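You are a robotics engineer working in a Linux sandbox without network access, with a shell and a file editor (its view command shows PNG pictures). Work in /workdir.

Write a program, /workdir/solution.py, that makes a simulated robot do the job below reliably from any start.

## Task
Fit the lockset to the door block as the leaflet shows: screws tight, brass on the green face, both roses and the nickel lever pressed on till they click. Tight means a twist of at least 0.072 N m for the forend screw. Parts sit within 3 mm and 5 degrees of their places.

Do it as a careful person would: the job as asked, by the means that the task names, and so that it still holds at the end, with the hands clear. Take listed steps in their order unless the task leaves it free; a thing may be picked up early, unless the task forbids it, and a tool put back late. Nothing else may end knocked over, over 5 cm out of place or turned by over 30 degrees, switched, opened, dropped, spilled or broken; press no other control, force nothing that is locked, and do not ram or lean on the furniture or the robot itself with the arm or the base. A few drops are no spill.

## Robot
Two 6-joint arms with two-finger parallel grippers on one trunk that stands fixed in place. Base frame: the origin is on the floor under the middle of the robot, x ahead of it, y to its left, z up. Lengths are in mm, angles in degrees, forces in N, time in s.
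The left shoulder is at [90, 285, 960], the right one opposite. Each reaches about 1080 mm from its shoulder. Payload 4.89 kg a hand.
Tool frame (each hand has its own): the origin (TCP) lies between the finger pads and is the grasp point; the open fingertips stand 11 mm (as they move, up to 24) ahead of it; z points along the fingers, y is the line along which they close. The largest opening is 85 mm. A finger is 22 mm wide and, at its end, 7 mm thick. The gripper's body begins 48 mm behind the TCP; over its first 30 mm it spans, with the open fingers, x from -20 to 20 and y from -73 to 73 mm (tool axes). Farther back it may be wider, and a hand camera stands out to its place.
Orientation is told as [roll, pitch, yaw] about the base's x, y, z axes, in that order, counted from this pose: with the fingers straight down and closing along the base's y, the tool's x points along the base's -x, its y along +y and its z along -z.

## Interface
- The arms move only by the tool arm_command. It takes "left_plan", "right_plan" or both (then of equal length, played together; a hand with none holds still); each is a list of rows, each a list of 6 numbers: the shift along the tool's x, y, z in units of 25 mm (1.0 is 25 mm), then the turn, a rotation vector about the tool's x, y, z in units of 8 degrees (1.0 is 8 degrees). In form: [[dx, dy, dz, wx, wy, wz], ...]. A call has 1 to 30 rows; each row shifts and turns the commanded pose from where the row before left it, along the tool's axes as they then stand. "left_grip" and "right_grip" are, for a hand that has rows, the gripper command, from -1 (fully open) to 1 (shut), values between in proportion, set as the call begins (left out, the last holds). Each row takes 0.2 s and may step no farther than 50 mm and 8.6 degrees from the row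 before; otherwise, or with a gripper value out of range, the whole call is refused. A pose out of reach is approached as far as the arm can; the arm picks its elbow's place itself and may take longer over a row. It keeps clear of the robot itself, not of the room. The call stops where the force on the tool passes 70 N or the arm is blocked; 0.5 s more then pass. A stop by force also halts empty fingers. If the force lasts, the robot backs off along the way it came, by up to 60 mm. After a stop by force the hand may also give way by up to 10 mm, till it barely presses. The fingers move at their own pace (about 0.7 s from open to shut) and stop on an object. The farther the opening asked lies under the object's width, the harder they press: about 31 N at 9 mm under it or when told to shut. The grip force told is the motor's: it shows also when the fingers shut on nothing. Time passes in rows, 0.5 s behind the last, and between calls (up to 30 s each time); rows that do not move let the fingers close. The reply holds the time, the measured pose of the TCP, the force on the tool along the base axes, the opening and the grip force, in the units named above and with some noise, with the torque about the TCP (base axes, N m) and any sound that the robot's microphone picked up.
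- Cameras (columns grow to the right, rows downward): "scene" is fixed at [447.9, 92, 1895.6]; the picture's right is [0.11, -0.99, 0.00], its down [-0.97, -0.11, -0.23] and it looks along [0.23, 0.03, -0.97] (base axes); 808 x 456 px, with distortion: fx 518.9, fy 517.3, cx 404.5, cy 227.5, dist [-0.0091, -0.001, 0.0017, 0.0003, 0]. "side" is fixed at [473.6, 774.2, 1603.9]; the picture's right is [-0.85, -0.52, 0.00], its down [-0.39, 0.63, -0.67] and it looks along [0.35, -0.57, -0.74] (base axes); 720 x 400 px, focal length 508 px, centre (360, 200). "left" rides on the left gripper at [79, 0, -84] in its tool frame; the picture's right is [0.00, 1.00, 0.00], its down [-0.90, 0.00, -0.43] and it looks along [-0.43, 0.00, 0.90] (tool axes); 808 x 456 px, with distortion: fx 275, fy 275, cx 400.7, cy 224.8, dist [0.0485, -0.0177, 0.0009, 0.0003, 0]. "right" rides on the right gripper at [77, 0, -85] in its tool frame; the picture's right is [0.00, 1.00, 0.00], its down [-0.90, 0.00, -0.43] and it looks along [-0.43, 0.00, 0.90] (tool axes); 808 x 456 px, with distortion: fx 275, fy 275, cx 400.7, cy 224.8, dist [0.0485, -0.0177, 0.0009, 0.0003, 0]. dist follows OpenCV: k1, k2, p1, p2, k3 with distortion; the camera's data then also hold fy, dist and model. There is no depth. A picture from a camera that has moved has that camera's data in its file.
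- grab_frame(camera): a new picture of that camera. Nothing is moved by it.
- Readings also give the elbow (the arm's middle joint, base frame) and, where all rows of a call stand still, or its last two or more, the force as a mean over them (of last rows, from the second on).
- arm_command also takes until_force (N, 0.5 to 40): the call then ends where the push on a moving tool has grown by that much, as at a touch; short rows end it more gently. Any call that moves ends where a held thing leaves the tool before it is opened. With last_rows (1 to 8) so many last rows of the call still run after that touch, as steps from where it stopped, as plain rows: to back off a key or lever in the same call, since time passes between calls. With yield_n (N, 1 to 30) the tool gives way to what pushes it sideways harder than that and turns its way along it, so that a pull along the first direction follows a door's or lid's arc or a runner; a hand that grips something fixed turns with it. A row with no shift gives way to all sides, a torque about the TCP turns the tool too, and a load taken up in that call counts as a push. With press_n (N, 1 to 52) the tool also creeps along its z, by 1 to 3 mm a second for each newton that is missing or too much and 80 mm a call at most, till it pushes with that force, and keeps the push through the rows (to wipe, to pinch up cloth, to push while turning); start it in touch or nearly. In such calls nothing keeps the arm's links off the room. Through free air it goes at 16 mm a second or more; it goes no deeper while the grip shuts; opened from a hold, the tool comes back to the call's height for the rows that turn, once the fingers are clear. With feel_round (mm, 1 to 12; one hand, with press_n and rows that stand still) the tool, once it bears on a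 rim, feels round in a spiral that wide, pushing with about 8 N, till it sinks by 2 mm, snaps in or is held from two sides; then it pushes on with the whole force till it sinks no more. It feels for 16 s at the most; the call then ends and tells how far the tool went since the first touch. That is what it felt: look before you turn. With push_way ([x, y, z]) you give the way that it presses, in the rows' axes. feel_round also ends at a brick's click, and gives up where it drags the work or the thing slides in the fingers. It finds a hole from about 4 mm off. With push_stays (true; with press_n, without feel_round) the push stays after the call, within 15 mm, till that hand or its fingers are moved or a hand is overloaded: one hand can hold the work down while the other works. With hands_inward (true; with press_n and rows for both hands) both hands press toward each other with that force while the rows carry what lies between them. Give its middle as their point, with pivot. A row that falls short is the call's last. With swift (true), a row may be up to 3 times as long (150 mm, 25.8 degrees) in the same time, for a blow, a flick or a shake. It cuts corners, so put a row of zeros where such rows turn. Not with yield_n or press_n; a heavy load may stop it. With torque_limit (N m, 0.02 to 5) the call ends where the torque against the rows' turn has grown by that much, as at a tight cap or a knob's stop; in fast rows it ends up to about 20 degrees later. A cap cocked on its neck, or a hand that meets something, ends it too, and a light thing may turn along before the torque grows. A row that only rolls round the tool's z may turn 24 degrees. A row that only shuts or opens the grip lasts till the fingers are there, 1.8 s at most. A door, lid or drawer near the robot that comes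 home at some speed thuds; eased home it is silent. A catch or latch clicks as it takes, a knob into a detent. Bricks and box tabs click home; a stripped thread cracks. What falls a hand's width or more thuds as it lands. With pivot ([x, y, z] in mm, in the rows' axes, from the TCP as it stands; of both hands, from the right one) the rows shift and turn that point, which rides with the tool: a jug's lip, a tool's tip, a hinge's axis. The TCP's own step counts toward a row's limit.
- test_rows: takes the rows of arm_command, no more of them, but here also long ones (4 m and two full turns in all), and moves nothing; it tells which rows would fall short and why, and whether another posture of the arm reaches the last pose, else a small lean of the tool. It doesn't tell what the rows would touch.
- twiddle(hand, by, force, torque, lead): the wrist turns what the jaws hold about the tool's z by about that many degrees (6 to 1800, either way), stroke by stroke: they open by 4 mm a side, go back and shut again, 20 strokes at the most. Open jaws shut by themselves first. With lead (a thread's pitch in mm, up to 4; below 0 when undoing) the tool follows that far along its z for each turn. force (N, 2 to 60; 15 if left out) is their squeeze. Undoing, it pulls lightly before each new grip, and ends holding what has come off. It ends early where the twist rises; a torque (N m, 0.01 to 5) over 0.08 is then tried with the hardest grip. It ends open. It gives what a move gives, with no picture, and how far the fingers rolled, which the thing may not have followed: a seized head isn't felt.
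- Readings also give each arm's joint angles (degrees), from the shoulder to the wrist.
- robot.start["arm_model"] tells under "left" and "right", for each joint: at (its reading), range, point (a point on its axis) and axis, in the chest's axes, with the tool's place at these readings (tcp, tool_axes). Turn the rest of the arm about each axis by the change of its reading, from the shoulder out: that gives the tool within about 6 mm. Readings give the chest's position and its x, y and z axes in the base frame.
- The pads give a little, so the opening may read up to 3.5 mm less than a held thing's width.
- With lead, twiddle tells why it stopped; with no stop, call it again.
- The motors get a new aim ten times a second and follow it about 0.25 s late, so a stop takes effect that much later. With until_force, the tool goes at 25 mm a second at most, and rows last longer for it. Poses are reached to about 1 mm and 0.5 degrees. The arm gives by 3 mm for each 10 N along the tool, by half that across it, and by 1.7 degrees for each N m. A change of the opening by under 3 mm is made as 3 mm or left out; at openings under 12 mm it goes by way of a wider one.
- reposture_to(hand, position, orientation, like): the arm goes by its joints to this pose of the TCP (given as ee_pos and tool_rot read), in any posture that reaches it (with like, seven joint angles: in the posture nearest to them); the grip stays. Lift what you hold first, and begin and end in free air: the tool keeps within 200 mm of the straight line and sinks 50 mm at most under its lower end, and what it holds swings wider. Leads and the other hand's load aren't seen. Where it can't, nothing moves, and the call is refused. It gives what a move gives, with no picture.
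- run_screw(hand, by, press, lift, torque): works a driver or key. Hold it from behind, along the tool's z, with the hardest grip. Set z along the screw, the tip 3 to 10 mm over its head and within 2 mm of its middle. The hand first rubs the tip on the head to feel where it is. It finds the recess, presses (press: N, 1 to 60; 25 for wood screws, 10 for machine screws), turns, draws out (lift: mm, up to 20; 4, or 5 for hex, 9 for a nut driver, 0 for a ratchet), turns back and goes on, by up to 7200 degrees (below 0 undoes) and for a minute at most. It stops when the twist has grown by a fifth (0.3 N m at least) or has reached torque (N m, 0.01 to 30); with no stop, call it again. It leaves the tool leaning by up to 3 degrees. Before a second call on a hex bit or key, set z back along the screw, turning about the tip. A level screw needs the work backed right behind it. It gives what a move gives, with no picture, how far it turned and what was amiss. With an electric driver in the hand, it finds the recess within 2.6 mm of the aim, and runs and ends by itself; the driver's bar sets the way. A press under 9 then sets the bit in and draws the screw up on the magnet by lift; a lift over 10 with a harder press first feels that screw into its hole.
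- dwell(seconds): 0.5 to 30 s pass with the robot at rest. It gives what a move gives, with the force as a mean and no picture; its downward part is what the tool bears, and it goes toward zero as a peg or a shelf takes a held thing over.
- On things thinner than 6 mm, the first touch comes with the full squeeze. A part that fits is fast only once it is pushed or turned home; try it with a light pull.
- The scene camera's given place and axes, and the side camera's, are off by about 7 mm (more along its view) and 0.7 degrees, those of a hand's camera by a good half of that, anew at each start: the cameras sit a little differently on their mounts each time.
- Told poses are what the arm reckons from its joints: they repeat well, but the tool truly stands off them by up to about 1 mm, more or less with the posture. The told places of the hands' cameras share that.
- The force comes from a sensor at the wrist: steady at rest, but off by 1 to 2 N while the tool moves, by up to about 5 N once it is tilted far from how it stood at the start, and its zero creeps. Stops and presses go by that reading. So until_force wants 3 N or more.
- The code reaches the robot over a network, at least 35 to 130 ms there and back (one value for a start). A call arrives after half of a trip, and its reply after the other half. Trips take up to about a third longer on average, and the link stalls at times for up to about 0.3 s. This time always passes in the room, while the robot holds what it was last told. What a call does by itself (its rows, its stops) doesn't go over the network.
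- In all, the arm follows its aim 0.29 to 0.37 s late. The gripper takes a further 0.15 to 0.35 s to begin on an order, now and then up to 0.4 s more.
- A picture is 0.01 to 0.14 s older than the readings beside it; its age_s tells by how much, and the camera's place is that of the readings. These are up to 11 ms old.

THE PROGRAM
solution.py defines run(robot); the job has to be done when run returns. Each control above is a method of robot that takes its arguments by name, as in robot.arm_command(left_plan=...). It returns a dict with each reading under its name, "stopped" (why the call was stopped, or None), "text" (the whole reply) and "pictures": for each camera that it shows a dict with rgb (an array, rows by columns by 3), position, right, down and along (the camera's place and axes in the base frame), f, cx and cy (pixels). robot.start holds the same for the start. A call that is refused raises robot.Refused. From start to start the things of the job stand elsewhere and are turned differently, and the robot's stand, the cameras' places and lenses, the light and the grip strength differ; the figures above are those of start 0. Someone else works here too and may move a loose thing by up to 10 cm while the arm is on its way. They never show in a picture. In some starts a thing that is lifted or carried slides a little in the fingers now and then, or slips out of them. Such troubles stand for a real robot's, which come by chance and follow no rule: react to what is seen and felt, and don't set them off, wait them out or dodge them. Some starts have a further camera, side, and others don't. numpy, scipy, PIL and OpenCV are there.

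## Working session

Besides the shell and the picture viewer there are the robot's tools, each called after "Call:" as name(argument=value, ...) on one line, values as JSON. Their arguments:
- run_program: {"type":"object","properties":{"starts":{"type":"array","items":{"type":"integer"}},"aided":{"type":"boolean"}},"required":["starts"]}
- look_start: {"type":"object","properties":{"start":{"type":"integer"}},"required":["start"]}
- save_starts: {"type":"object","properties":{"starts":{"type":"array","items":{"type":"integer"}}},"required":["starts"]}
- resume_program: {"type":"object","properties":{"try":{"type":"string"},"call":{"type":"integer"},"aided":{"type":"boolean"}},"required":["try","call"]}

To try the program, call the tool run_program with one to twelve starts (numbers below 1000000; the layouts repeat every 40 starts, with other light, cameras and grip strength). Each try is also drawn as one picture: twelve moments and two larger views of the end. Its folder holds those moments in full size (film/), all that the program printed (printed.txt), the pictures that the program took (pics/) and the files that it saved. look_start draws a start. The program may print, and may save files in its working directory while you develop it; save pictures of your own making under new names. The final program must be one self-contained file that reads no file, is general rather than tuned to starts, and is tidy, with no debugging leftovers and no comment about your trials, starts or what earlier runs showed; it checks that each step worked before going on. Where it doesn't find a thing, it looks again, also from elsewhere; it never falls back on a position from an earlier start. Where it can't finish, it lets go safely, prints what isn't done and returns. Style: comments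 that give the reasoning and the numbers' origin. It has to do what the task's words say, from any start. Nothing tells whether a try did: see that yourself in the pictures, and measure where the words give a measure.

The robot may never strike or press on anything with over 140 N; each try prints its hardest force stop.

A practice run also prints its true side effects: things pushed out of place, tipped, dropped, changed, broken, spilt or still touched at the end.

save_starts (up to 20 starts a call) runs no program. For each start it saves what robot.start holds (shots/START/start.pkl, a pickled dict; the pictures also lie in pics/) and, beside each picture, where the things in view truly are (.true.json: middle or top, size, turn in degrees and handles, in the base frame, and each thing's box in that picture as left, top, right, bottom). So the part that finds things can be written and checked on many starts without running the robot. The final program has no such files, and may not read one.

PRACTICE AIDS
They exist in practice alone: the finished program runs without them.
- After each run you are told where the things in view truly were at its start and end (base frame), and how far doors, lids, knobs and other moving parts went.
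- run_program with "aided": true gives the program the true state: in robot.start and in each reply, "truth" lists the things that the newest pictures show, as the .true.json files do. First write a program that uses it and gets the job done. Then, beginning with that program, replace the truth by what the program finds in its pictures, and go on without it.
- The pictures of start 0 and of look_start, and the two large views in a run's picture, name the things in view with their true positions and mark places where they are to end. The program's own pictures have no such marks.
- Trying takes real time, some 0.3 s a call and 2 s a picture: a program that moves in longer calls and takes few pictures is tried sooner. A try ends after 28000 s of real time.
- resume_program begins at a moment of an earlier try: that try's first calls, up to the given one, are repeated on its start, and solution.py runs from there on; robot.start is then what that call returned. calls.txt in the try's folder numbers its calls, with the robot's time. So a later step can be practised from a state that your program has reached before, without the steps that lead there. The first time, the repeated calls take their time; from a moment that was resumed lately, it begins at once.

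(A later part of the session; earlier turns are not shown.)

```bash
cd /workdir/src; cat p6_eyes.py
```

```text
# ---------------------------------------------------------------------------
# Looking about.
# ---------------------------------------------------------------------------

def camera_turns():
    """Many ways to hold a camera that looks level or downward along its z."""
    turns = np.tile(np.eye(4), (4000, 1, 1))
    turns[:, :3, :3] = Rotation.random(len(turns), random_state=2).as_matrix()
    return turns[turns[:, 2, 2] < 0.1]


# The share of a shape's lines that lie on edges: from which a find is taken as it is, from
# which it is taken after a close look, and from which a thing known to be there is measured.
SURE, LIKELY, FAINTLY = 0.72, 0.5, 0.35
CAMERA_TURNS = camera_turns()
# The spots where a loose part may lie within the arms' reach, in the door's axes.
TABLE_SPOTS = np.array([(x, y, 5 - DOOR_HEIGHT) for x in range(-185, 260, 30) for y in range(-555, 560, 30)], float)
# The spots where a fallen one's middle may be: on the table, the clamp's foot, the two blocks or the door.
FALL_SPOTS = np.array([(x, y, z - DOOR_HEIGHT) for x in range(-194, 300, 8) for y in range(-600, 600, 8)
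                       for z in (5, 16, 24, 48, 185)], float)


class Eyes(Cell):
    """The arms as bearers of cameras."""

    def __init__(self, robot):
        super().__init__(robot)
        self.pictures = []
        self.mounts = {hand: np.eye(4) for hand in HANDS}   # from each camera's told place to its true one
        self.glare = dict.fromkeys(HANDS, 0.0)
        self.lenses = {}                                     # each camera's told place in its tool's axes
        for hand in HANDS:
            shot = robot.start["pictures"].get(hand) or self.call("grab_frame", camera=hand)["pictures"][hand]
            self.lenses[hand] = inv(self.tool(hand)) @ frame(shot["position"], shot["along"], shot["right"])

    def arm(self, hand):
        return arm_solids(hand, self.joints(hand), self.tool(hand), self.opening(hand))

    def snap(self, hand):
        shot = self.call("grab_frame", camera=hand)["pictures"][hand]
        picture = Picture(hand, shot, self.arm("left") + self.arm("right"))
        picture.pose = picture.told @ self.mounts[hand]
        self.glare[hand] += (picture.glare - self.glare[hand]) / 3
        self.pictures = self.pictures[-29:] + [picture]
        return picture

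    def look(self, hands, points, distance, way=-Z, unlike=(), across=(), but=None):
        """Take a picture of these points with one of these hands.

        It is taken from about this far, as nearly along way and at right angles to the ways
        in across as can be, and from another side than the pictures in unlike.  but is the
        part that the points lie on.
        """
        views = []
        for hand in hands:
            other, opening = OTHER[hand], self.opening(hand) if self.held(hand) else 85
            farther = np.repeat([1, 1.3, 1.7], len(CAMERA_TURNS))
            aims = np.tile(CAMERA_TURNS, (3, 1, 1))
            aims[:, :3, 3] = points.mean(0) - aims[:, :3, 2] * distance * farther[:, None]
            cameras = aims @ turn(X, -11)   # the fingers stand in the picture's lower part
            tools = cameras @ inv(self.lenses[hand])
            joints = joints_for(hand, tools)
            worth = (aims[:, :3, 2] @ way - sum((aims[:, :3, 2] @ v) ** 2 for v in across) - 0.5 * np.log(farther)
                     - 0.5 * self.glare[hand] - np.nan_to_num(np.abs(joints - self.joints(hand)) @ JOINT_COST) / 2500)
            for picture in unlike:
                alike = aims[:, :3, 2] @ unit(points.mean(0) - picture.pose[:3, 3])
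                worth -= 0.4 * np.exp(8 * (alike - 1)) + 0.06 * cameras[:, :3, 0] @ picture.pose[:3, 0] / len(unlike)
            order = [k for k in np.argsort(-worth) if leeway(joints[k]) > 8][:400]
            if not order:
                continue
            busy = self.busy(other)
            space = Space(hand, self.riding(hand, opening), self.solids(), self.bulk(other) if busy else None)
            others = self.things(but) + (self.arm(other) if busy else [])
            for k in np.array(order)[space.clearance(joints[order]) > 15][:60]:
                local = carry(inv(cameras[k]), points)
                seen = (np.abs(local[:, :2]) < local[:, 2:] * (1.3, 0.75)).all(1) & ~hidden(
                    points, cameras[k][:3, 3], others + [s.at(tools[k]) for s in hand_solids(opening)])
                views.append((worth[k] + 1.5 * seen.mean(), hand, tools[k], opening))
        for _, hand, tool, opening in sorted(views, key=lambda view: -view[0])[:4]:
            try:
                self.park(OTHER[hand])
                self.move(hand, tool, None if self.held(hand) else opening)
                return self.snap(hand)
            except NoWay:
                continue
        raise NoWay("no camera can be brought to a place with a view")

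    def explore(self, pictures, tried, near=None):
        """Look at the spot of the table that these pictures show worst, and that is not among tried.

        Spots near the given place come first, or else those near the door.
        """
        spots, others = carry(self.door, TABLE_SPOTS), self.things()
        far = np.abs(TABLE_SPOTS[:, 1]) / 2000 if near is None else np.linalg.norm((spots - near)[:, :2], axis=1) / 500
        shown = np.where(Solids(others).distance(spots) < 12, np.inf, far)
        for picture in pictures:
            eye = picture.pose[:3, 3]
            seen = picture.project(spots)[1] & ~hidden(spots, eye, others + picture.robot_solids)
            shown += seen * sharpness(eye[2] - TABLE, ((spots - eye) ** 2).sum(1)) * (1 - 0.8 * picture.glare)
        for spot in tried:
            shown += 0.7 * (np.linalg.norm(spots - spot, axis=1) < 120)
        tried.append(spots[shown.argmin()])
        around = (np.linalg.norm(spots - tried[-1], axis=1) < 130) & (shown < shown.min() + 0.4)
        pictures.append(self.look(HANDS, spots[around], 400))

    def find_door(self):
        """Look down on the table from high up, and from further places until the door is seen."""
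        for count, (hand, y) in enumerate((("left", 200), ("right", -80), ("left", 480), ("right", -350),
                                           ("left", -50), ("right", 200))):
            self.move(hand, frame((620, y, 1140), -Z, -X) @ turn(Y, -12), 85)
            self.snap(hand)
            if count:
                overhead = Overhead(self.pictures, shift(420, -600, TABLE), (800, 1400), [])
                fits = [fit(DOOR, pose @ turn(Z, half), [picture], (8, 8, 5, 0.7, 0.7, 3))
                        for pose in overhead.search(DOOR, shift(0, 0, DOOR_HEIGHT), 3) for half in (0, 180)
                        for picture in best_views(DOOR, pose, self.pictures, [], 2)]
                best = max(fits, key=lambda seen: seen.share * min(seen.count, 300))
                if best.share > 0.7 and best.count > 250:
                    return frame((*best.pose[:2, 3], TABLE + DOOR_HEIGHT), Z, best.pose[:3, 0])
        raise Trouble("the door block is not to be seen")

    def survey(self):
        """Find the door, calibrate the cameras on it, and take pictures of all the table."""
        self.door = self.find_door()
        points = carry(self.door, [(x, y, z) for x in (-125, 0, 125) for y in (-25, 25) for z in (2, -110)])
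        for hand in HANDS:
            taken = []
            for distance in (300, 380, 300, 380):
                taken.append(self.look([hand], points, distance, unlike=taken))
        for _ in range(2):
            self.door, self.mounts = calibrate(self.pictures, self.door)
        pictures, tried = list(self.pictures), []
        for _ in range(6):
            self.explore(pictures, tried)
        self.take_stock(pictures, tried)
        self.unknown = 0

    def take_stock(self, pictures, tried):
        """Find all things whose places are not known, taking more pictures while one is missing.

        The large ones come first, so that their edges are not taken for those of small ones.
        """
        for part in self.furniture + sorted(self.parts, key=lambda part: -part.shape.radius):
            doubtful = []
            for more, least in ((0, SURE), (2, SURE - 0.08), (3, LIKELY + 0.05), (3, LIKELY)):
                if self.where(part) is None:
                    for _ in range(more):
                        self.explore(pictures, tried, part.lost_at)
                    self.seek(part, pictures, doubtful)
                    best = max(doubtful, key=part.credit, default=None)
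                    if part.pose is None and best and part.credit(best) > (LIKELY if part.lost_at is None else least):
                        part.pose = best.pose
            if part.shape is TOOL_BLOCK and all(tall.pose is not None for tall in self.furniture[:2]):
                self.unknown = min(self.unknown, 110)   # the lock in its block is the tallest of the rest

    def seek(self, part, pictures, doubtful):
        """Seek a thing in these pictures, and look closer at what may be it.  What stays in doubt is added to doubtful."""
        lock, block = self.parts[0], self.furniture[2]
        patch, yaws = (self.door @ TABLE_CORNER, TABLE_SIZE), (0, 360)
        if part.shape is LEAFLET:
            patch, yaws = (self.door @ LEAFLET_PATCH[0], LEAFLET_PATCH[1]), (-35, 35)
        if part in (lock, block) and self.where(lock) is None:
            for seen in candidates(LOADED_BLOCK, block.rests, pictures, self.things(but=block), patch)[:1]:
                if seen.share > SURE:
                    block.pose, lock.pose = seen.pose, seen.pose @ LOCK_IN_BLOCK
                    return
        others, fallen = self.things(), part in self.parts and part.lost_at is not None
        found = candidates(part.shape, part.rests, pictures, others, patch, part.brass, yaws)[:3]
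        if fallen:
            strays, spots = self.strays(part, pictures), carry(self.door, FALL_SPOTS)
            gap = Solids(strays.others).distance(spots)
            spots = spots[(gap > 1) & (np.minimum(gap, spots[:, 2] - TABLE) < 5 + 0.3 * part.shape.radius)]
            odds = np.exp(-np.linalg.norm((spots - part.lost_at)[:, :2], axis=1) / 1000)
            found += self.leaning(part, strays, [strays.search(part.shape, spot)
                                                 for spot in strays.heaps(spots, odds, 0.7 * part.shape.radius, 8)])
        looks = 0
        for seen in sorted(found, key=part.credit, reverse=True):
            if looks == 3 or any(part.same(seen.pose, other.pose) and other.share > seen.share - 0.1 for other in doubtful):
                continue
            if part in self.parts and (fallen or seen.share < SURE):
                close, looks = [], looks + 1
                for _ in range(2):
                    with contextlib.suppress(NoWay):
                        close.append(self.look_at(part, seen.pose, close))
                pictures += close
                seen = self.remeasure(part, seen.pose, close)
            if part.credit(seen) > SURE:
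                part.pose = seen.pose
                return
            doubtful.append(seen)

    def strays(self, part, pictures):
        """The edges in these pictures that nothing but this part accounts for."""
        plain, busy = [(DOOR, self.door)], [FLOOR.at(self.door)]
        for other in self.parts + self.furniture:
            if other is not part and self.where(other) is not None:
                if other in self.furniture[2:] or (other.fitted and other.shape is LOCK):
                    plain.append((other.shape, other.pose))
                else:
                    busy += other.shape.at(self.where(other))
        return Strays(pictures, plain, busy)

    @staticmethod
    def leaning(part, strays, fits):
        """Those of these free fits that can be of a fallen part.  With the freedom to lean, any fit gains some 0.04."""
        return [seen._replace(share=seen.share - 0.04) for seen in fits
                if seen.share > FAINTLY and gaps(part.shape, seen.pose[None], strays.others)[0] > -4
                and of_colour(part.brass, part.shape, seen.pose, strays.pictures, strays.others)]

    def remeasure(self, part, pose, pictures):
        """The best fit of a part near this pose in close pictures."""
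        if not pictures:
            return Fit(pose, 0.0, 0, None)
        others, middle, reach = self.things(but=part), carry(pose, part.shape.middle), 20 + part.shape.radius
        patch = shift(*middle[:2] - reach, TABLE), (2 * reach, 2 * reach)
        fits = candidates(part.shape, part.rests, pictures, others, patch, part.brass)
        if part.lost_at is None:
            fits.append(fit_lying(part.shape, pose, pictures, others))
        else:
            strays = self.strays(part, pictures)
            fits += self.leaning(part, strays, [strays.search(part.shape, middle), fit_free(part.shape, pose, pictures, others)])
        return max(fits, key=lambda seen: seen.share, default=Fit(pose, 0.0, 0, None))

    def look_at(self, part, pose, unlike=(), **options):
        points = carry(pose, part.shape.balls[::1 + len(part.shape.balls) // 20, :3])
        return self.look([hand for hand in HANDS if not self.busy(hand)], points, 160 + 1.2 * part.shape.radius,
                         unlike=unlike, but=part, **options)

    def refit(self, part, pictures):
        """Fit a lying thing anew.  If it is not plainly where it was, someone may have moved it by up to 10 cm."""
        others = self.things(but=part)
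        seen = fit_lying(part.shape, part.pose, pictures, others, 3.0)
        if seen.share < SURE:
            reach = 110 + part.shape.radius
            patch = shift(*carry(part.pose, part.shape.middle)[:2] - reach, TABLE), (2 * reach, 2 * reach)
            for elsewhere in candidates(part.shape, part.rests, pictures, others, patch, part.brass)[:1]:
                if elsewhere.share > max(seen.share + 0.12, LIKELY):
                    return elsewhere
        return seen

    def review(self, pictures, but=None):
        """Note it if these pictures show a loose thing plainly elsewhere than it was thought to be."""
        for part in self.furniture[1:] + self.parts:
            if part is not but and part.pose is not None and not part.fitted:
                middle = carry(part.pose, part.shape.middle)
                if any(p.project(middle[None])[1][0] and np.linalg.norm(p.pose[:3, 3] - middle) < 400 for p in pictures):
                    seen = self.refit(part, pictures)
                    if seen.share > SURE and np.linalg.norm(carry(seen.pose, part.shape.middle) - middle) > 8:
                        part.pose = seen.pose

    def find(self, part):
        """Seek a missing thing: round the place where it was lost, then all over the table."""
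        pictures = []
        if part.lost_at is not None:
            points = np.c_[part.lost_at[:2] + 90 * np.r_[CORNERS, [[0, 0]]], np.full(5, TABLE + 5)]
            for _ in range(3):
                pictures.append(self.look(HANDS, points, 330, unlike=pictures))
            self.review(pictures)
        self.take_stock(pictures, [])
        if part.pose is None:
            raise Trouble(f"the {part.name} is nowhere to be seen")

    def register(self, picture, part):
        """Put a picture right by what it shows of the door round a part's place.  Returns the correction.

        That takes out what the arm misjudges of its own pose, and what is left of the camera's error.
        """
        fitted = [other for other in self.parts if other.fitted and other is not part]
        pieces = [(DOOR, np.eye(4))] + [(other.shape, inv(self.door) @ other.pose) for other in fitted]
        solids, marks = [], []
        for shape, pose in pieces:
            cover = Solids(shape.at(pose))
            marks = [m for m in marks if cover.distance(m.pose[None, :3, 3])[0] > 0.3] + [m.at(pose) for m in shape.marks]
            solids += shape.at(pose)
        others = self.things(but=DOOR) + (part.shape.at(part.pose) if part.fitted else [])
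        seen = fit(Shape(solids, marks), self.door, [picture], (1.5, 1.5, 1.5, 0.3, 0.3, 0.3), others, self.door @ part.home)
        correction = self.door @ inv(seen.pose) if seen.share > LIKELY and seen.count > 60 else np.eye(4)
        picture.pose = correction @ picture.pose
        picture.robot_solids = [s.at(correction) for s in picture.robot_solids]
        return correction

    def gauge(self, part, pictures, correction=np.eye(4)):
        """Measure how a part really lies in its hand, whose pose is off by correction.  Returns whether it was seen.

        The flat pads let it slide between them and turn about their closing line, but little else.
        """
        tool, others = correction @ self.tool(part.hand), self.things(but=part)
        pose, pads = tool @ inv(part.grasp.pose), tool @ shift(0, 0, fingertip(part.grasp.width) - 6)
        seen = fit(part.shape, pose, pictures, (1.5, 0.7, 1.5, 1, 2.5, 1), others, pads)
        for swing in (0, 25, -25, 50, -50, 75, -75):
            if seen.share < (LIKELY if swing else SURE - 0.1):
                farther = fit(part.shape, pads @ turn(Y, swing) @ inv(pads) @ pose, pictures, (5, 1, 5, 3, 12, 3), others, pads)
                seen = farther if farther.share > max(seen.share + 0.1, LIKELY * bool(swing)) else seen
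        if seen.share > FAINTLY:
            step = step_of(inv(pose) @ seen.pose)
            step[5] *= part.shape not in (ROSE, SCREW)   # how a round part is turned cannot be seen
            part.grasp = part.grasp.but(inv(pose @ pose_of(step)) @ tool)
        return seen.share > FAINTLY

    def inspect(self, part):
        """How far a part in the door is from home, seen from two sides; None if it is not there."""
        home = self.door @ part.home
        pose = part.pose if part.fitted else home
        pictures = []
        for _ in range(2):
            pictures.append(self.look_at(part, pose, pictures, way=-0.5 * unit(Z + home[:3, 2]), across=[0.75 * home[:3, 2]]))
            self.register(pictures[-1], part)
        others = self.things(but=part)
        outs = [carry(inv(home), pose[:3, 3])[2]] if part.fitted else np.arange(0, part.stroke - 4, 10)
        seen = max((fit(part.shape, home @ shift(0, 0, out), pictures, (0.6, 0.6, 4, 0.7, 0.7, 0.7), others) for out in outs),
                   key=lambda seen: seen.share)
        if seen.share < (FAINTLY if part.fitted else SURE):
            return None
        out = carry(inv(home), seen.pose[:3, 3])[2]
        part.pose, part.fitted = home @ shift(0, 0, out), True
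        return out
```

```bash
cd /workdir/src; sed -n 1,250p p7_job.py
```

```text
# ---------------------------------------------------------------------------
# The job.
# ---------------------------------------------------------------------------

# Where a part catches on a rim, the aim is tried again this far off, in case of a steady error.
NUDGES = [(0, 0), (0, 0), (0.7, 0), (-0.7, 0), (0, 0.7), (0, -0.7)]
SNAP_FORCE = 36.0    # the roses snap at about 20 N and the nickel lever at 27 N
HELD_FORCE = 24.0    # what a part can be pushed with before it slides between the pads
SCREW_TORQUE = 0.09  # the 0.072 N m asked for, plus twice the noise of the wrist's sensor
SCREW_LIMIT = 0.18   # a twist that the thread bears without harm
HEAD_DEPTH = 3.4     # the head is 4 mm high, and the pads slip off the dome that is its upper half
SCREW_LEAD = 0.7     # an M4 thread
STROKE = 64.0        # degrees, in eight rows
SCREW_CLEAR = 22.0   # from a seated head, the fingertips are then clear of the bolts


@contextlib.contextmanager
def trying(grasp):
    """A grasp that leads to trouble becomes less likely to be chosen again."""
    try:
        yield
    except Trouble:
        grasp.cost += 3
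        raise


class Fitter(Eyes):
    """The steps of the job.  Each raises Trouble if it did not work, and leaves things so that it can be tried again."""

    block_was = None   # where the slotted block stood before it was slid aside

    def close_on(self, hand, part, grasp):
        """From just behind a grasp, go in and shut the fingers; come back if that goes amiss."""
        start, tool = self.tool(hand), self.where(part) @ grasp.pose
        self.straight(hand, tool @ shift(0, 0, 10 - BACK))
        if part.shape is SCREW:
            # The pads must reach within a millimetre of the table, so they feel for it.
            self.settle(hand, tool @ shift(0, 0, -8), until_force=6)
            if self.straight(hand, shift(0, 0, -3) @ tool, 2, until_force=4):
                self.straight(hand, shift(0, 0, 0.5) @ self.tool(hand))
        else:
            self.straight(hand, tool, 5, until_force=7, still=2)
        if apart(self.tool(hand), tool)[0] < 3.5:
            least = 1.5 if part.shape is SCREW and not grasp.fits else grasp.width - 3.5
            if least < self.grip(hand, 0) < grasp.width + 3:
                return
            self.grip(hand, grasp.opening)
        self.straight(hand, start)
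        raise Trouble(f"the {hand} hand got no proper hold of the {part.name}")

    def let_go(self, hand, grasp):
        self.grip(hand, grasp.opening)
        self.straight(hand, self.tool(hand) @ shift(0, 0, -BACK))

    def take(self, part, hand, grasp, pose):
        """Take hold of a lying thing.  Returns False if the last look shows it moved, so that a new plan is needed."""
        self.park(OTHER[hand])
        self.move(hand, pose @ grasp.pose @ shift(0, 0, -BACK), grasp.opening)
        part.pose, pictures = pose, [self.snap(hand)]
        self.review(pictures, but=part)
        seen = self.refit(part, pictures)
        if seen.share < FAINTLY:
            part.misses.append(pose)
            part.lose(pose)
            return False
        part.pose = seen.pose
        distance, angle = apart(pose @ grasp.pose, seen.pose @ grasp.pose)
        if distance > 5 or angle > 8:
            return False
        try:
            self.close_on(hand, part, grasp)
        except Trouble:
            part.misses.append(pose)
            part.lose(pose)
            raise
        part.pose, part.hand, part.grasp, part.misses = None, hand, grasp.but(grasp.pose), []
        return True

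    def put(self, part, pose):
        """Lower a held thing to the table at this pose, and let go of it."""
        hand, grasp = part.hand, part.grasp
        self.straight(hand, shift(0, 0, -3) @ pose @ grasp.pose, 4, until_force=4)
        part.pose, part.hand = shift(*(self.where(part) - pose)[:2, 3], 0) @ pose, None
        self.let_go(hand, grasp)

    def lay_down(self, part, regrasp=True):
        """Lay a held part on a free spot; for a regrasp, on one from which it can be taken well."""
        poses = self.places(part)[:12]
        if regrasp:
            poses.sort(key=lambda pose: -self.chain(part, pose)[0])
        self.park(OTHER[part.hand])
        for pose in poses:
            try:
                self.move(part.hand, shift(0, 0, LIFT / 2) @ pose @ part.grasp.pose)
            except NoWay:
                continue
            return self.put(part, pose)
        raise Trouble(f"there is no place to lay the {part.name} down")

    def hand_over(self, part, taker, grasp, pose):
        giver = part.hand
        self.move(giver, pose @ part.grasp.pose)
        self.gauge(part, [self.snap(giver)])
        if self.agree(part.grasp, grasp):
            self.move(taker, self.where(part) @ grasp.pose @ shift(0, 0, -BACK), grasp.opening)
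            self.gauge(part, [self.snap(giver), self.snap(taker)])
            self.close_on(taker, part, grasp)
            given, part.hand, part.grasp = part.grasp, taker, grasp.but(grasp.pose)
            self.let_go(giver, given)

    def stayed(self, part):
        """Whether a part that was lost at its hole has stayed in it."""
        if part.lost_at is None or np.linalg.norm(
                carry(inv(self.door @ part.home), part.lost_at)[:2] - part.shape.middle[:2]) > 15:
            return False
        if part.shape is not SCREW:
            return self.inspect(part) is not None
        hand, seat = self.over_screw(part)
        out = self.feel_head(hand, seat)
        self.straight(hand, seat @ shift(0, 0, -SCREW_CLEAR))
        if out > 7:   # one that lies across the hole comes to 5 mm
            part.pose, part.fitted = self.door @ part.home @ shift(0, 0, out), True
        return part.fitted

    def fetch(self, part):
        """Get a part into a hand, so held that it can be put home."""
        for _ in range(12):
            if self.where(part) is None and not self.stayed(part):
                self.find(part)
            if part.fitted:
                return
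            chain = self.chain(part)[1]
            if not part.hand:
                step = chain[0] if chain else self.any_pick(part)
                with trying(step[1]):
                    taken = self.take(part, *step)
                if taken:
                    self.straight(part.hand, shift(0, 0, LIFT) @ self.tool(part.hand), 12)
            elif not chain:
                self.lay_down(part)
            elif len(chain) > 1:
                with trying(chain[1][1]):
                    self.hand_over(part, *chain[1])
            else:
                return
        raise Trouble(f"the {part.name} could not be taken in a way that lets it be fitted")

    def any_pick(self, part):
        """The best way to take a part at all, to lay it down where there is more room."""
        picks = self.picks(part, part.grasps + part.nips, part.pose, self.solids(but=part))
        if not picks:
            part.lose(part.pose)
            raise Trouble(f"no hand can get at the {part.name}")
        hand, grasp = max(picks, key=lambda pick: min(picks[pick][0], 14) - pick[1].cost)
        return hand, grasp, picks[hand, grasp][1]

    def present(self, part):
        """Bring a held part before its hole.  Returns the twin of its home that the arm gets to best."""
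        ease = self.fit_ease(part.hand, part, part.grasp, self.solids(but=part))
        if ease.max() <= 0:
            raise NoWay(f"the {part.name} is not so held that it can be put home")
        homes = self.homes(part)
        home = homes[np.argmax(ease - [apart(home, self.where(part))[1] / 20 for home in homes])]
        self.move(part.hand, home @ shift(0, 0, part.stroke + AHEAD) @ part.grasp.pose)
        return home

    def aim(self, part):
        """Measure a held part against the door, seen from both hands.  Returns its home as its own arm reckons it."""
        hand, balls = part.hand, part.shape.balls
        lead = balls[balls[:, 2] - balls[:, 3] < (balls[:, 2] - balls[:, 3]).min() + 3, :3]
        points = np.r_[lead[::1 + len(lead) // 12], balls[::1 + len(balls) // 6, :3]]
        home = self.present(part)
        for _ in range(3):
            # One camera cannot tell how far away a thing is, so the other hand's looks from the side.
            thought = self.where(part)
            sight = unit(carry(thought, points).mean(0) - (self.tool(hand) @ self.lenses[hand])[:3, 3])
            try:
                pictures = [self.look([OTHER[hand]], carry(thought, points), 150, -0.3 * Z,
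                                      across=[1.2 * sight, 0.9 * home[:3, 2]], but=part)]
            except NoWay:
                pictures = []
            pictures.append(self.snap(hand))
            correction = [self.register(picture, part) for picture in pictures][-1]
            if not self.gauge(part, pictures, correction):
                raise Trouble(f"the {part.name} cannot be made out in the hand")
            distance, angle = apart(thought, self.where(part))
            self.park(OTHER[hand])
            home = self.present(part)
            if distance < 4 and angle < 4:
                break
        return inv(correction) @ home

    def push(self, part, home, force):
        """Push a held part along its way home, with this force at most.  Returns how far from home it stays."""
        # The arm gives by 0.3 mm a newton.  A screw only has to stand in its hole: it sinks on by itself.
        end = part.short if part.shape is SCREW else -1 - 0.3 * force
        way = carry(inv(home), self.where(part)[:3, 3])[2] - end
        self.straight(part.hand, shift(-way * home[:3, 2]) @ self.tool(part.hand), 4, until_force=force)
        return carry(inv(home), self.where(part)[:3, 3])[2]

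    def insert(self, part):
        """Put a held part into its hole, and let go of it there."""
        hand, snaps, screw = part.hand, self.snaps, part.shape is SCREW
        enough = part.short + (5 if screw else 2)
        for nudge in NUDGES:
            self.stop_backing()
            home = self.aim(part) @ shift(*nudge, 0)
            self.back(part)
            tip = inv(part.grasp.pose) @ shift(0, 0, -24) if screw else None
            self.settle(hand, home @ shift(0, 0, part.stroke) @ part.grasp.pose, tip, until_force=6)
            out = self.push(part, home, 4 if screw else 8)
            # A screw would only tip over between the pads; the others can feel their way in.
            for _ in range(0 if screw else 3):
                if out > enough:
                    self.press(hand, -home[:3, 2], 12, 4, feel_round=3)
                    before, out = out, self.push(part, home, 8)
                    if out > before - 1.5:
                        break
            if out < enough:
                break
            self.straight(hand, shift(home[:3, 2] * (part.stroke + AHEAD - out)) @ self.tool(hand), 10)
        else:
            raise Trouble(f"the {part.name} does not go in")
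        if not screw:
            self.push(part, home, HELD_FORCE if part.short else 14)
            part.fast |= self.snaps > snaps
        part.pose, part.hand, part.fitted = self.door @ part.home @ shift(0, 0, 0 if part.fast else part.short), None, True
        self.let_go(hand, part.grasp)

    def press_on(self, part, hand, force, **options):
        """Press a fitted part toward the door with the fingertips."""
        ease, touch, opening = self.presses(part, hand)
        if ease <= 0:
            raise NoWay(f"the {hand} hand cannot get at the {part.name} to press it")
        home = self.door @ part.home
        out = home[:3, 2]
        self.move(hand, shift(part.pose[:3, 3] - home[:3, 3] + 18 * out) @ touch, opening)
        self.straight(hand, shift(-4 * out) @ touch, 3, until_force=7)
        self.press(hand, -out, force, **options)

    def draw_back(self, hand, part):
        # A press leaves the commanded pose up to 18 mm deeper than the tool, so the first move falls short.
        away = shift(22 * part.pose[:3, 2]) @ self.tool(hand)
        for _ in range(2):
            self.straight(hand, away)

    def back(self, part):
        """The brass lever sits loose, and must be held against the nickel lever's push."""
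```

```bash
cd /workdir/src; sed -n 250,480p p7_job.py; cat dev.py
```

```text
        """The brass lever sits loose, and must be held against the nickel lever's push."""
        if part.shape is NICKEL_LEVER and not self.backing:
            hand = OTHER[part.fitters[0]]
            self.press_on(self.parts[6], hand, SNAP_FORCE + 4, push_stays=True)
            self.backing = hand

    def stop_backing(self):
        hand, self.backing = self.backing, None
        if hand:
            self.draw_back(hand, self.parts[6])

    def press_home(self, part):
        """Press a fitted part home, and listen for its snap."""
        self.back(part)
        hand = max(part.fitters, key=lambda hand: self.presses(part, hand)[0])
        self.park(OTHER[hand])
        snaps = self.snaps
        self.press_on(part, hand, SNAP_FORCE if part.short else 15)
        part.fast |= self.snaps > snaps
        self.draw_back(hand, part)

    def over_screw(self, screw):
        """Bring a hand over a screw's hole.  Returns the hand, and its pose with the shut fingertips on the seated head.

        The fingers close across the door, which keeps them off the deadbolt.  At the end of its reach
        the hand leans about its closing line instead, and has the head near the pads' lower corner.
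        """
        head, along = (self.door @ screw.home)[:3, 3], self.door[:3, 0]
        for lean in np.arange(0, 10, 0.5):
            ways = []
            for hand in HANDS:
                inward = (ARM_BASE * (1, -1 if hand == "left" else 1, 1) - head) * (X + Y)
                seat = (frame(head, -Z, inward if lean else along * (along @ inward)) @ turn(Y, -lean)
                        @ shift(-min(2 * lean, 7), 0, -fingertip(0)))
                poses = np.r_[self.arc(seat, -8), [seat @ shift(0, 0, -SCREW_CLEAR)]]
                ways.append((leeway(joints_for(hand, poses)).min(), hand, seat))
            ease, hand, seat = max(ways, key=lambda way: way[0])
            if ease > 1:
                self.park(OTHER[hand])
                self.move(hand, seat @ shift(0, 0, -SCREW_CLEAR), 30)
                return hand, inv(self.register(self.snap(hand), screw)) @ seat
        raise NoWay(f"the {screw.name} is out of reach")

    @staticmethod
    def arc(seat, depth):
        """The tool's poses in one clockwise stroke about a screw.  A longer one would bring a finger to the deadbolt."""
        lean = math.degrees(math.acos(min(-seat[2, 2], 1)))
        head = shift(carry(seat, (min(2 * lean, 7), 0, fingertip(0))))
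        return np.array([head @ turn(Z, angle) @ inv(head) @ seat @ shift(0, 0, depth)
                         for angle in np.linspace(STROKE / 2, -STROKE / 2, 9)])

    def feel_head(self, hand, seat):
        """Set the shut fingertips on a screw's head.  Returns how high it stands over its seat: -4 on the bare forend."""
        self.move(hand, seat @ shift(0, 0, -SCREW_CLEAR), 0)
        self.settle(hand, seat @ shift(0, 0, -12), until_force=5)
        self.straight(hand, seat @ shift(0, 0, 4), 2, until_force=4)
        return -carry(inv(seat), self.tool(hand)[:3, 3])[2]

    def ratchet(self, hand, seat, out, strokes, torque, lead=0.0):
        """Turn a screw between the fingers, stroke by stroke.  Returns whether the twist rose so high.

        Its head stands out over its seat by so much at first.
        """
        stopped = None
        self.straight(hand, seat @ shift(0, 0, -out - 2), opening=14)
        self.settle(hand, seat @ shift(0, 0, HEAD_DEPTH - out), until_force=5)
        for stroke in range(strokes):
            arc = self.arc(seat, HEAD_DEPTH - out + lead * stroke * STROKE / 360)
            if stopped or self.straight(hand, arc[0], until_force=15) or not 7 < self.grip(hand, 0) < 11:
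                break
            stopped = self.play(hand, arc[1:], torque_limit=torque)
            self.grip(hand, 14)
        self.straight(hand, self.tool(hand) @ shift(0, 0, -8), opening=14)
        return "torque" in str(stopped)

    def tighten(self, screw):
        """Run a screw in between the fingers until its head is down, and go on until its twist is felt to be enough."""
        hand, seat = self.over_screw(screw)
        out = self.feel_head(hand, seat)
        for rounds in range(8):   # the thread's six turns take three of them
            if out < -2 or screw.fast:
                break
            stiff = self.ratchet(hand, seat, out, 13, SCREW_TORQUE, SCREW_LEAD)
            before, out = out, self.feel_head(hand, seat)
            if -2 < out < 1.3 and (stiff or out > before - 0.5):
                # The pads slip at little more than the twist asked for, but each stroke gains a little even so.
                # After many such strokes, half the margin will do for a weak grip.
                self.ratchet(hand, seat, out, 16, SCREW_LIMIT)
                screw.fast = self.ratchet(hand, seat, out, 3, SCREW_TORQUE - 0.009 * (rounds > 3))
                out = self.feel_head(hand, seat)
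        self.straight(hand, seat @ shift(0, 0, -SCREW_CLEAR))
        screw.pose = self.door @ screw.home @ shift(0, 0, 0 if screw.fast else out)
        if out < -2:
            screw.lose(screw.pose)
        if not screw.fast:
            raise Trouble(f"the {screw.name} " + ("does not get tight" if screw.fitted else "is not in its hole"))

    def fasten(self, part):
        """Get a part that sits in the door home and fast, and see that it is."""
        out, most = 0, 2.3 if part in self.parts[6:] else 1.5   # the levers have 1.5 mm of play between them
        for tries in range(4):
            if out > most or not part.fast:
                self.press_home(part)
            self.stop_backing()
            out = self.inspect(part)
            if out is None:
                part.lose(part.pose)
                raise Trouble(f"the {part.name} has not stayed in the door")
            # What is home and does not snap under three full presses has snapped before.
            part.fast |= tries > 1 and out < most - 0.5
            if part.fast and out < most:
                return
        raise Trouble(f"the {part.name} does not go home")

    def locate(self, thing):
        if thing.pose is not None:
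            seen = self.refit(thing, [self.look_at(thing, thing.pose)])
            thing.pose = seen.pose
            if seen.share < LIKELY:
                thing.lose(seen.pose)
        if thing.pose is None:
            self.find(thing)

    def slide(self, thing, goals, cost):
        """Slide a thing over the table to one of these poses, barely lifted."""
        hand, grasp, twin, goal = self.shove(thing, goals, cost / 5)
        if self.take(thing, hand, grasp, thing.pose @ twin):
            self.straight(hand, shift(0, 0, 1.5) @ self.tool(hand))
            self.straight(hand, shift(0, 0, 1.5) @ goal @ twin @ grasp.pose, 6, until_force=15)
            self.put(thing, shift(0, 0, -1.5) @ self.where(thing))
        self.locate(thing)

    def clear_way(self, part):
        """The brass lever's handle hangs down as it goes in, and the empty block may stand in its way."""
        block, sweep = self.furniture[2], self.sweep(part)
        if part.shape is not BRASS_LEVER or part.hand:
            return
        self.locate(block)
        for _ in range(5):
            if gaps(block.shape, block.pose[None], sweep)[0] > 3:
                return
            self.block_was = block.pose if self.block_was is None else self.block_was
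            goals, cost = self.near(block.pose, 160, 3000)
            free = gaps(block.shape, goals, sweep) > 7
            self.slide(block, goals[free], cost[free])
        raise Trouble(f"the {block.name} stays in the {part.name}'s way")

    def put_back(self):
        """Slide the block back, unless it is well within the 5 cm and 30 degrees allowed."""
        block = self.furniture[2]
        for _ in range(4 * (self.block_was is not None)):
            self.locate(block)
            offs = [apart(block.pose, was) for was in self.block_was @ block.shape.twins]
            twin = np.argmin([angle for _, angle in offs])
            if offs[twin][0] < 40 and offs[twin][1] < 20:
                return
            self.slide(block, *self.near(self.block_was @ block.shape.twins[twin], 36, 600))

    def pair_screws(self):
        """The screws are alike: give each the hole that it is taken to more easily."""
        screws = self.parts[1:3]
        if all(screw.pose is not None and not screw.fitted for screw in screws):
            worths = []
            for _ in range(2):
                worths.append(sum(max(self.chain(screw)[0], -20) for screw in screws))
                screws[0].pose, screws[1].pose = screws[1].pose, screws[0].pose
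            if worths[1] > worths[0]:
                screws[0].pose, screws[1].pose = screws[1].pose, screws[0].pose

    def fit_part(self, part):
        if part is self.parts[1]:
            self.pair_screws()
        if not part.fitted:
            self.clear_way(part)
            self.fetch(part)
        if not part.fitted:
            try:
                self.insert(part)
            except Trouble:
                if part.hand:   # after a second failure in one hold, it is taken anew
                    part.grasp.fits, part.grasp.failed = not part.grasp.failed, True
                raise
        if part.shape is not SCREW:
            self.fasten(part)
        elif not part.fast:
            self.tighten(part)

    def persist(self, step, *arguments, tries=6):
        """Try a step until it works.  Returns whether it did."""
        for _ in range(tries):
            try:
                self.stop_backing()
                step(*arguments)
                return True
            except Trouble as trouble:
                print(f"Trouble: {trouble}.")
        return False

    def clear_hands(self):
        for hand in HANDS:
            if self.held(hand):
                self.lay_down(self.held(hand), regrasp=False)
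        for hand in HANDS:
            self.park(hand)

    def work(self):
        """Do the job.  Returns the names of the parts that are not done."""
        to_do = list(self.parts)
        if self.persist(self.survey, tries=2):
            # The green face is the left one, so the left hand backs the brass lever.
            self.parts[7].fitters = ("right",)
            while to_do and self.persist(self.fit_part, to_do[0], tries=12):
                to_do.pop(0)
            self.persist(self.clear_hands, tries=3)
            self.persist(self.put_back, tries=3)
            # Nothing but friction holds the cylinder, and the hands have been at work close by it.
            if not to_do and not self.persist(self.fit_part, self.parts[4]):
                to_do.append(self.parts[4])
        self.persist(self.clear_hands, tries=3)
        return [part.name for part in to_do]


def run(robot):
    left = Fitter(robot).work()
    print("Not done: " + ", ".join(left) + "." if left else "The lockset is fitted.")

# ---- DEV ----
import pickle,time,traceback
np.set_printoptions(precision=1,suppress=True,linewidth=250)
CEN={'brass lever':(45.5,0,-15.5),'nickel lever':(45.5,0,27.75),'thumbturn cylinder':(0,0,-9),'mortise lock':(0,0,-30.3),'forend screw':(0,0,-12),'brass rose':(0,0,5),'nickel rose':(0,0,5),'leaflet':(96,0,0),'slotted block':(0,0,22),'drilled block':(0,0,9)}
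GRIP=[]; LOG=open('log.txt','w'); DEPTH=[0]; B=[None]
def log(*a): print(f"{B[0].calls:4d} {B[0].now['time']:6.0f}",' '*DEPTH[0]+' '.join(str(x) for x in a),file=LOG,flush=True)
def short(x):
    if isinstance(x,Part): return x.name
    if isinstance(x,np.ndarray) and x.shape==(4,4): return str(x[:3,3])
    if isinstance(x,Grasp): return f'G(w{x.width:.0f} z{x.pose[:3,2].round(2).tolist()} f{int(x.fits)})'
    if isinstance(x,Fit): return f'Fit({x.pose[:3,3]} {x.share:.2f} n{x.count})'
    if isinstance(x,(float,np.floating)): return f'{x:.1f}'
    if isinstance(x,Picture): return f'pic{x.n}{x.hand[0]}'
    if isinstance(x,(list,tuple)): return '['+' '.join(short(y) for y in x[:4])+']'
    if isinstance(x,np.ndarray) and x.size>6: return 'arr'
    return str(x)
_fit=fit; FITS=[]
def fit(shape,pose,pictures,spread,others=(),axes=None):
    f=_fit(shape,pose,pictures,spread,others,axes); FITS.append((f,pose,shape,pictures,spread,list(others),axes)); del FITS[:-20]; return f
class Dev(Fitter):
    calls=0; npic=0
    def __init__(s,robot):
        B[0]=s; s.truths={}; s.shots=[]; s.cases=[]; super().__init__(robot)
    def call(s,control,**a):
        s.calls+=1
        try: r=super().call(control,**a)
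        except Trouble as e:
            h=a.get('hand') or ('left' if 'left_plan' in a else 'right'); log('!! SLIP?',h,s.tool(h)[:3,3],'door',carry(inv(s.door),s.tool(h)[:3,3]),s.now.get('stopped'),s.now.get('heard'),[l[:40] for l in s.now['text'].split('\n') if 'row' in l],len(a.get(h+'_plan',[]))); raise
        finally:
            for t in s.now.get('truth',[]) if control=='grab_frame' else []:
                L=s.truths.setdefault(t['name'],[])
                if t['name']!='forend screw': L.clear()
                L[:]=[t]+[u for u in L if np.linalg.norm(np.subtract(t['centre'],u['centre']))>3]
        if control!='grab_frame':
            keys=('time','left_','right_','chest','left j','right j','pictures','truth')
            ex=' | '.join(l for l in r['text'].split('\n') if not l.startswith(keys))
            ex=ex.replace('the force on the tool changed by as much as was asked; the commanded pose now lies on the row\'s line, as far along as the tool got','TOUCH')
            h=a.get('hand') or ('left' if 'left_plan' in a else 'right')
            GRIP.append(r[h+'_grip_force'])
            if ex.strip() or 'press_n' in a: log('*',h[0],s.tool(h)[:3,3],'F',r[h+'_contact_force'],'T',r[h+'_ft_torque'][2],'op',s.opening(h),ex[:330])
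        return r
    def snap(s,h):
        p=super().snap(h); p.n=s.npic; s.npic+=1
        shot=dict(s.now['pictures'][h]); shot['rgb']=cv2.imencode('.png',shot['rgb'])[1]
        s.shots.append((h,shot,[(x.pose,x.size,x.corner) for x in p.robot_solids])); return p
    def err(s,part,pose):
        n='forend screw' if part.shape is SCREW else part.name
        if pose is None or n not in CEN or not s.truths.get(n): return ''
        c=carry(pose,CEN[n]); return 'E'+str(min((c-t['centre'] for t in s.truths[n]),key=np.linalg.norm))
    def state(s):
        return dict(door=s.door,mounts=s.mounts,lenses=s.lenses,glare=s.glare,unknown=s.unknown,block_was=s.block_was,parts=[(p.pose,p.fitted,p.fast,p.lost_at) for p in s.parts+s.furniture])
    def dump(s): pickle.dump(dict(shots=s.shots,cases=s.cases,state=s.state(),truths=s.truths),open('dump.pkl','wb'))
def wrap(name):
    f=getattr(Fitter,name)
    def g(s,*a,**k):
        part=next((x for x in a if isinstance(x,Part)),None); quiet=name in ('remeasure','stayed','gauge','register','refit','push','wring','ratchet','feel_head','chain','seek','grip')
        if name=='fit_part' and not any(s.held(h) for h in HANDS): pickle.dump(s.state(),open(f'state{s.calls}.pkl','wb'))
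        if not quiet: log('>',name,*[short(x) for x in a])
        DEPTH[0]+=1
        try: r=f(s,*a,**k)
        except Trouble as e: log('!',name,e); raise
        finally: DEPTH[0]-=1
        if name in ('gauge','register','refit','inspect'):
            F,pose,shape,pics,spread,others,axes=FITS[-1] if FITS else (None,)*7
            if F is not None: s.cases.append(dict(kind=name,part=part.name,pose=pose,fit=F.pose,share=F.share,pics=[(p.n,p.pose) for p in pics],spread=spread,axes=axes,others=[(x.pose,x.size,x.corner) for x in others],shape=([(x.pose,x.size,x.corner) for x in shape.solids],[(x.pose,x.size,x.corner) for x in shape.marks])))
            c=f'c{len(s.cases)-1}'
            if name=='refit': log('refit',part.name,c,short(a[1]),short(r),s.err(part,r.pose))
            elif name=='register': log('reg',c,short(a[0]),f'{F.share:.2f} n{F.count}',step_of(inv(axes)@r@axes))
            elif name=='gauge': log('gauge',c,short(a[1]),f'{F.share:.2f} n{F.count} step',step_of(inv(pose)@F.pose),'rel',step_of(inv(min(s.homes(part),key=lambda H:apart(H,F.pose)[1]))@F.pose),s.err(part,F.pose))
            else: log('inspect',c,short(r),f'{F.share:.2f} n{F.count}',s.err(part,part.pose),[t['centre'] for t in s.truths.get(part.name,[])])
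        elif name=='seek': log('seek',part.name,len(a[1]),short(part.pose),s.err(part,part.pose))
        elif name=='remeasure': log('remeasure',short(a[1]),short(a[2]),short(r),'tilt',short(np.degrees(np.arccos(np.clip(r.pose[2,2],-1,1)))),s.err(part,r.pose))
        elif name in ('ratchet','wring'):
            T=s.robot.grab_frame(camera=a[0]).get('truth',[]); s.calls+=1; log(name,*[short(x) for x in a[2:]],'=',r,'g',max(GRIP[-6:]),[t['yaw'] for t in T if 'forend screw' in t['name'] and np.linalg.norm(np.subtract(t['centre'],a[1][:3,3]))<60])
        elif name=='chain': log('chain',short(r[0]),''.join(x[0][0] for x in r[1] or []))
        elif quiet: log(name,*[short(x) for x in a],'=',short(r))
        return r
    setattr(Dev,name,g)
_settle=Fitter.settle
def settle(s,h,pose,point=None,**o):
    r=_settle(s,h,pose,point,**o); log('settle',step_of(inv(pose@(np.eye(4) if point is None else point))@s.tool(h)@(np.eye(4) if point is None else point)),r); return r
Dev.settle=settle
for n in 'survey seek remeasure stayed find refit register gauge inspect take put lay_down hand_over aim push insert press_on press_home ratchet feel_head tighten fasten slide clear_way put_back fit_part chain grip'.split(): wrap(n)
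_cand=candidates
def candidates(shape,*a,**k):
    r=_cand(shape,*a,**k); log('cand',[f'{f.share:.2f}@{carry(f.pose,shape.middle)[:2].round()}' for f in r[:4]]); return r
STATE=None; CALL0=0
def run(robot):
    b=Dev(robot) if STATE is None else None; t=time.process_time()
    try:
        if STATE is not None:
            st=pickle.loads(STATE); robot.start.setdefault('pictures',{}); b=Dev(robot); b.calls+=CALL0
            for p,v in zip(b.parts+b.furniture,st.pop('parts')): p.pose,p.fitted,p.fast,p.lost_at=v
            b.__dict__.update(st); b.survey=lambda:None; fp=b.fit_part; done=[p for p in b.parts if p.fitted and p.fast]
            b.fit_part=lambda p: None if p in done else fp(p)
        left=b.work(); print('LEFT',left,'time',b.now['time'],'calls',b.calls,'pics',b.npic,'cpu',round(time.process_time()-t))
        if b.truths:
            b.call('grab_frame',camera='scene'); bad=[]
            for p in b.parts:
                e=b.err(p,b.door@p.home); v=np.array([float(x) for x in e[2:-1].split()]) if e else np.ones(3)*99
                if np.linalg.norm(v)>2.9: bad.append(p.name+e)
            print('OFF',bad,'grip',max(GRIP,default=0))
    except Exception: print(traceback.format_exc())
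    b.dump()
```

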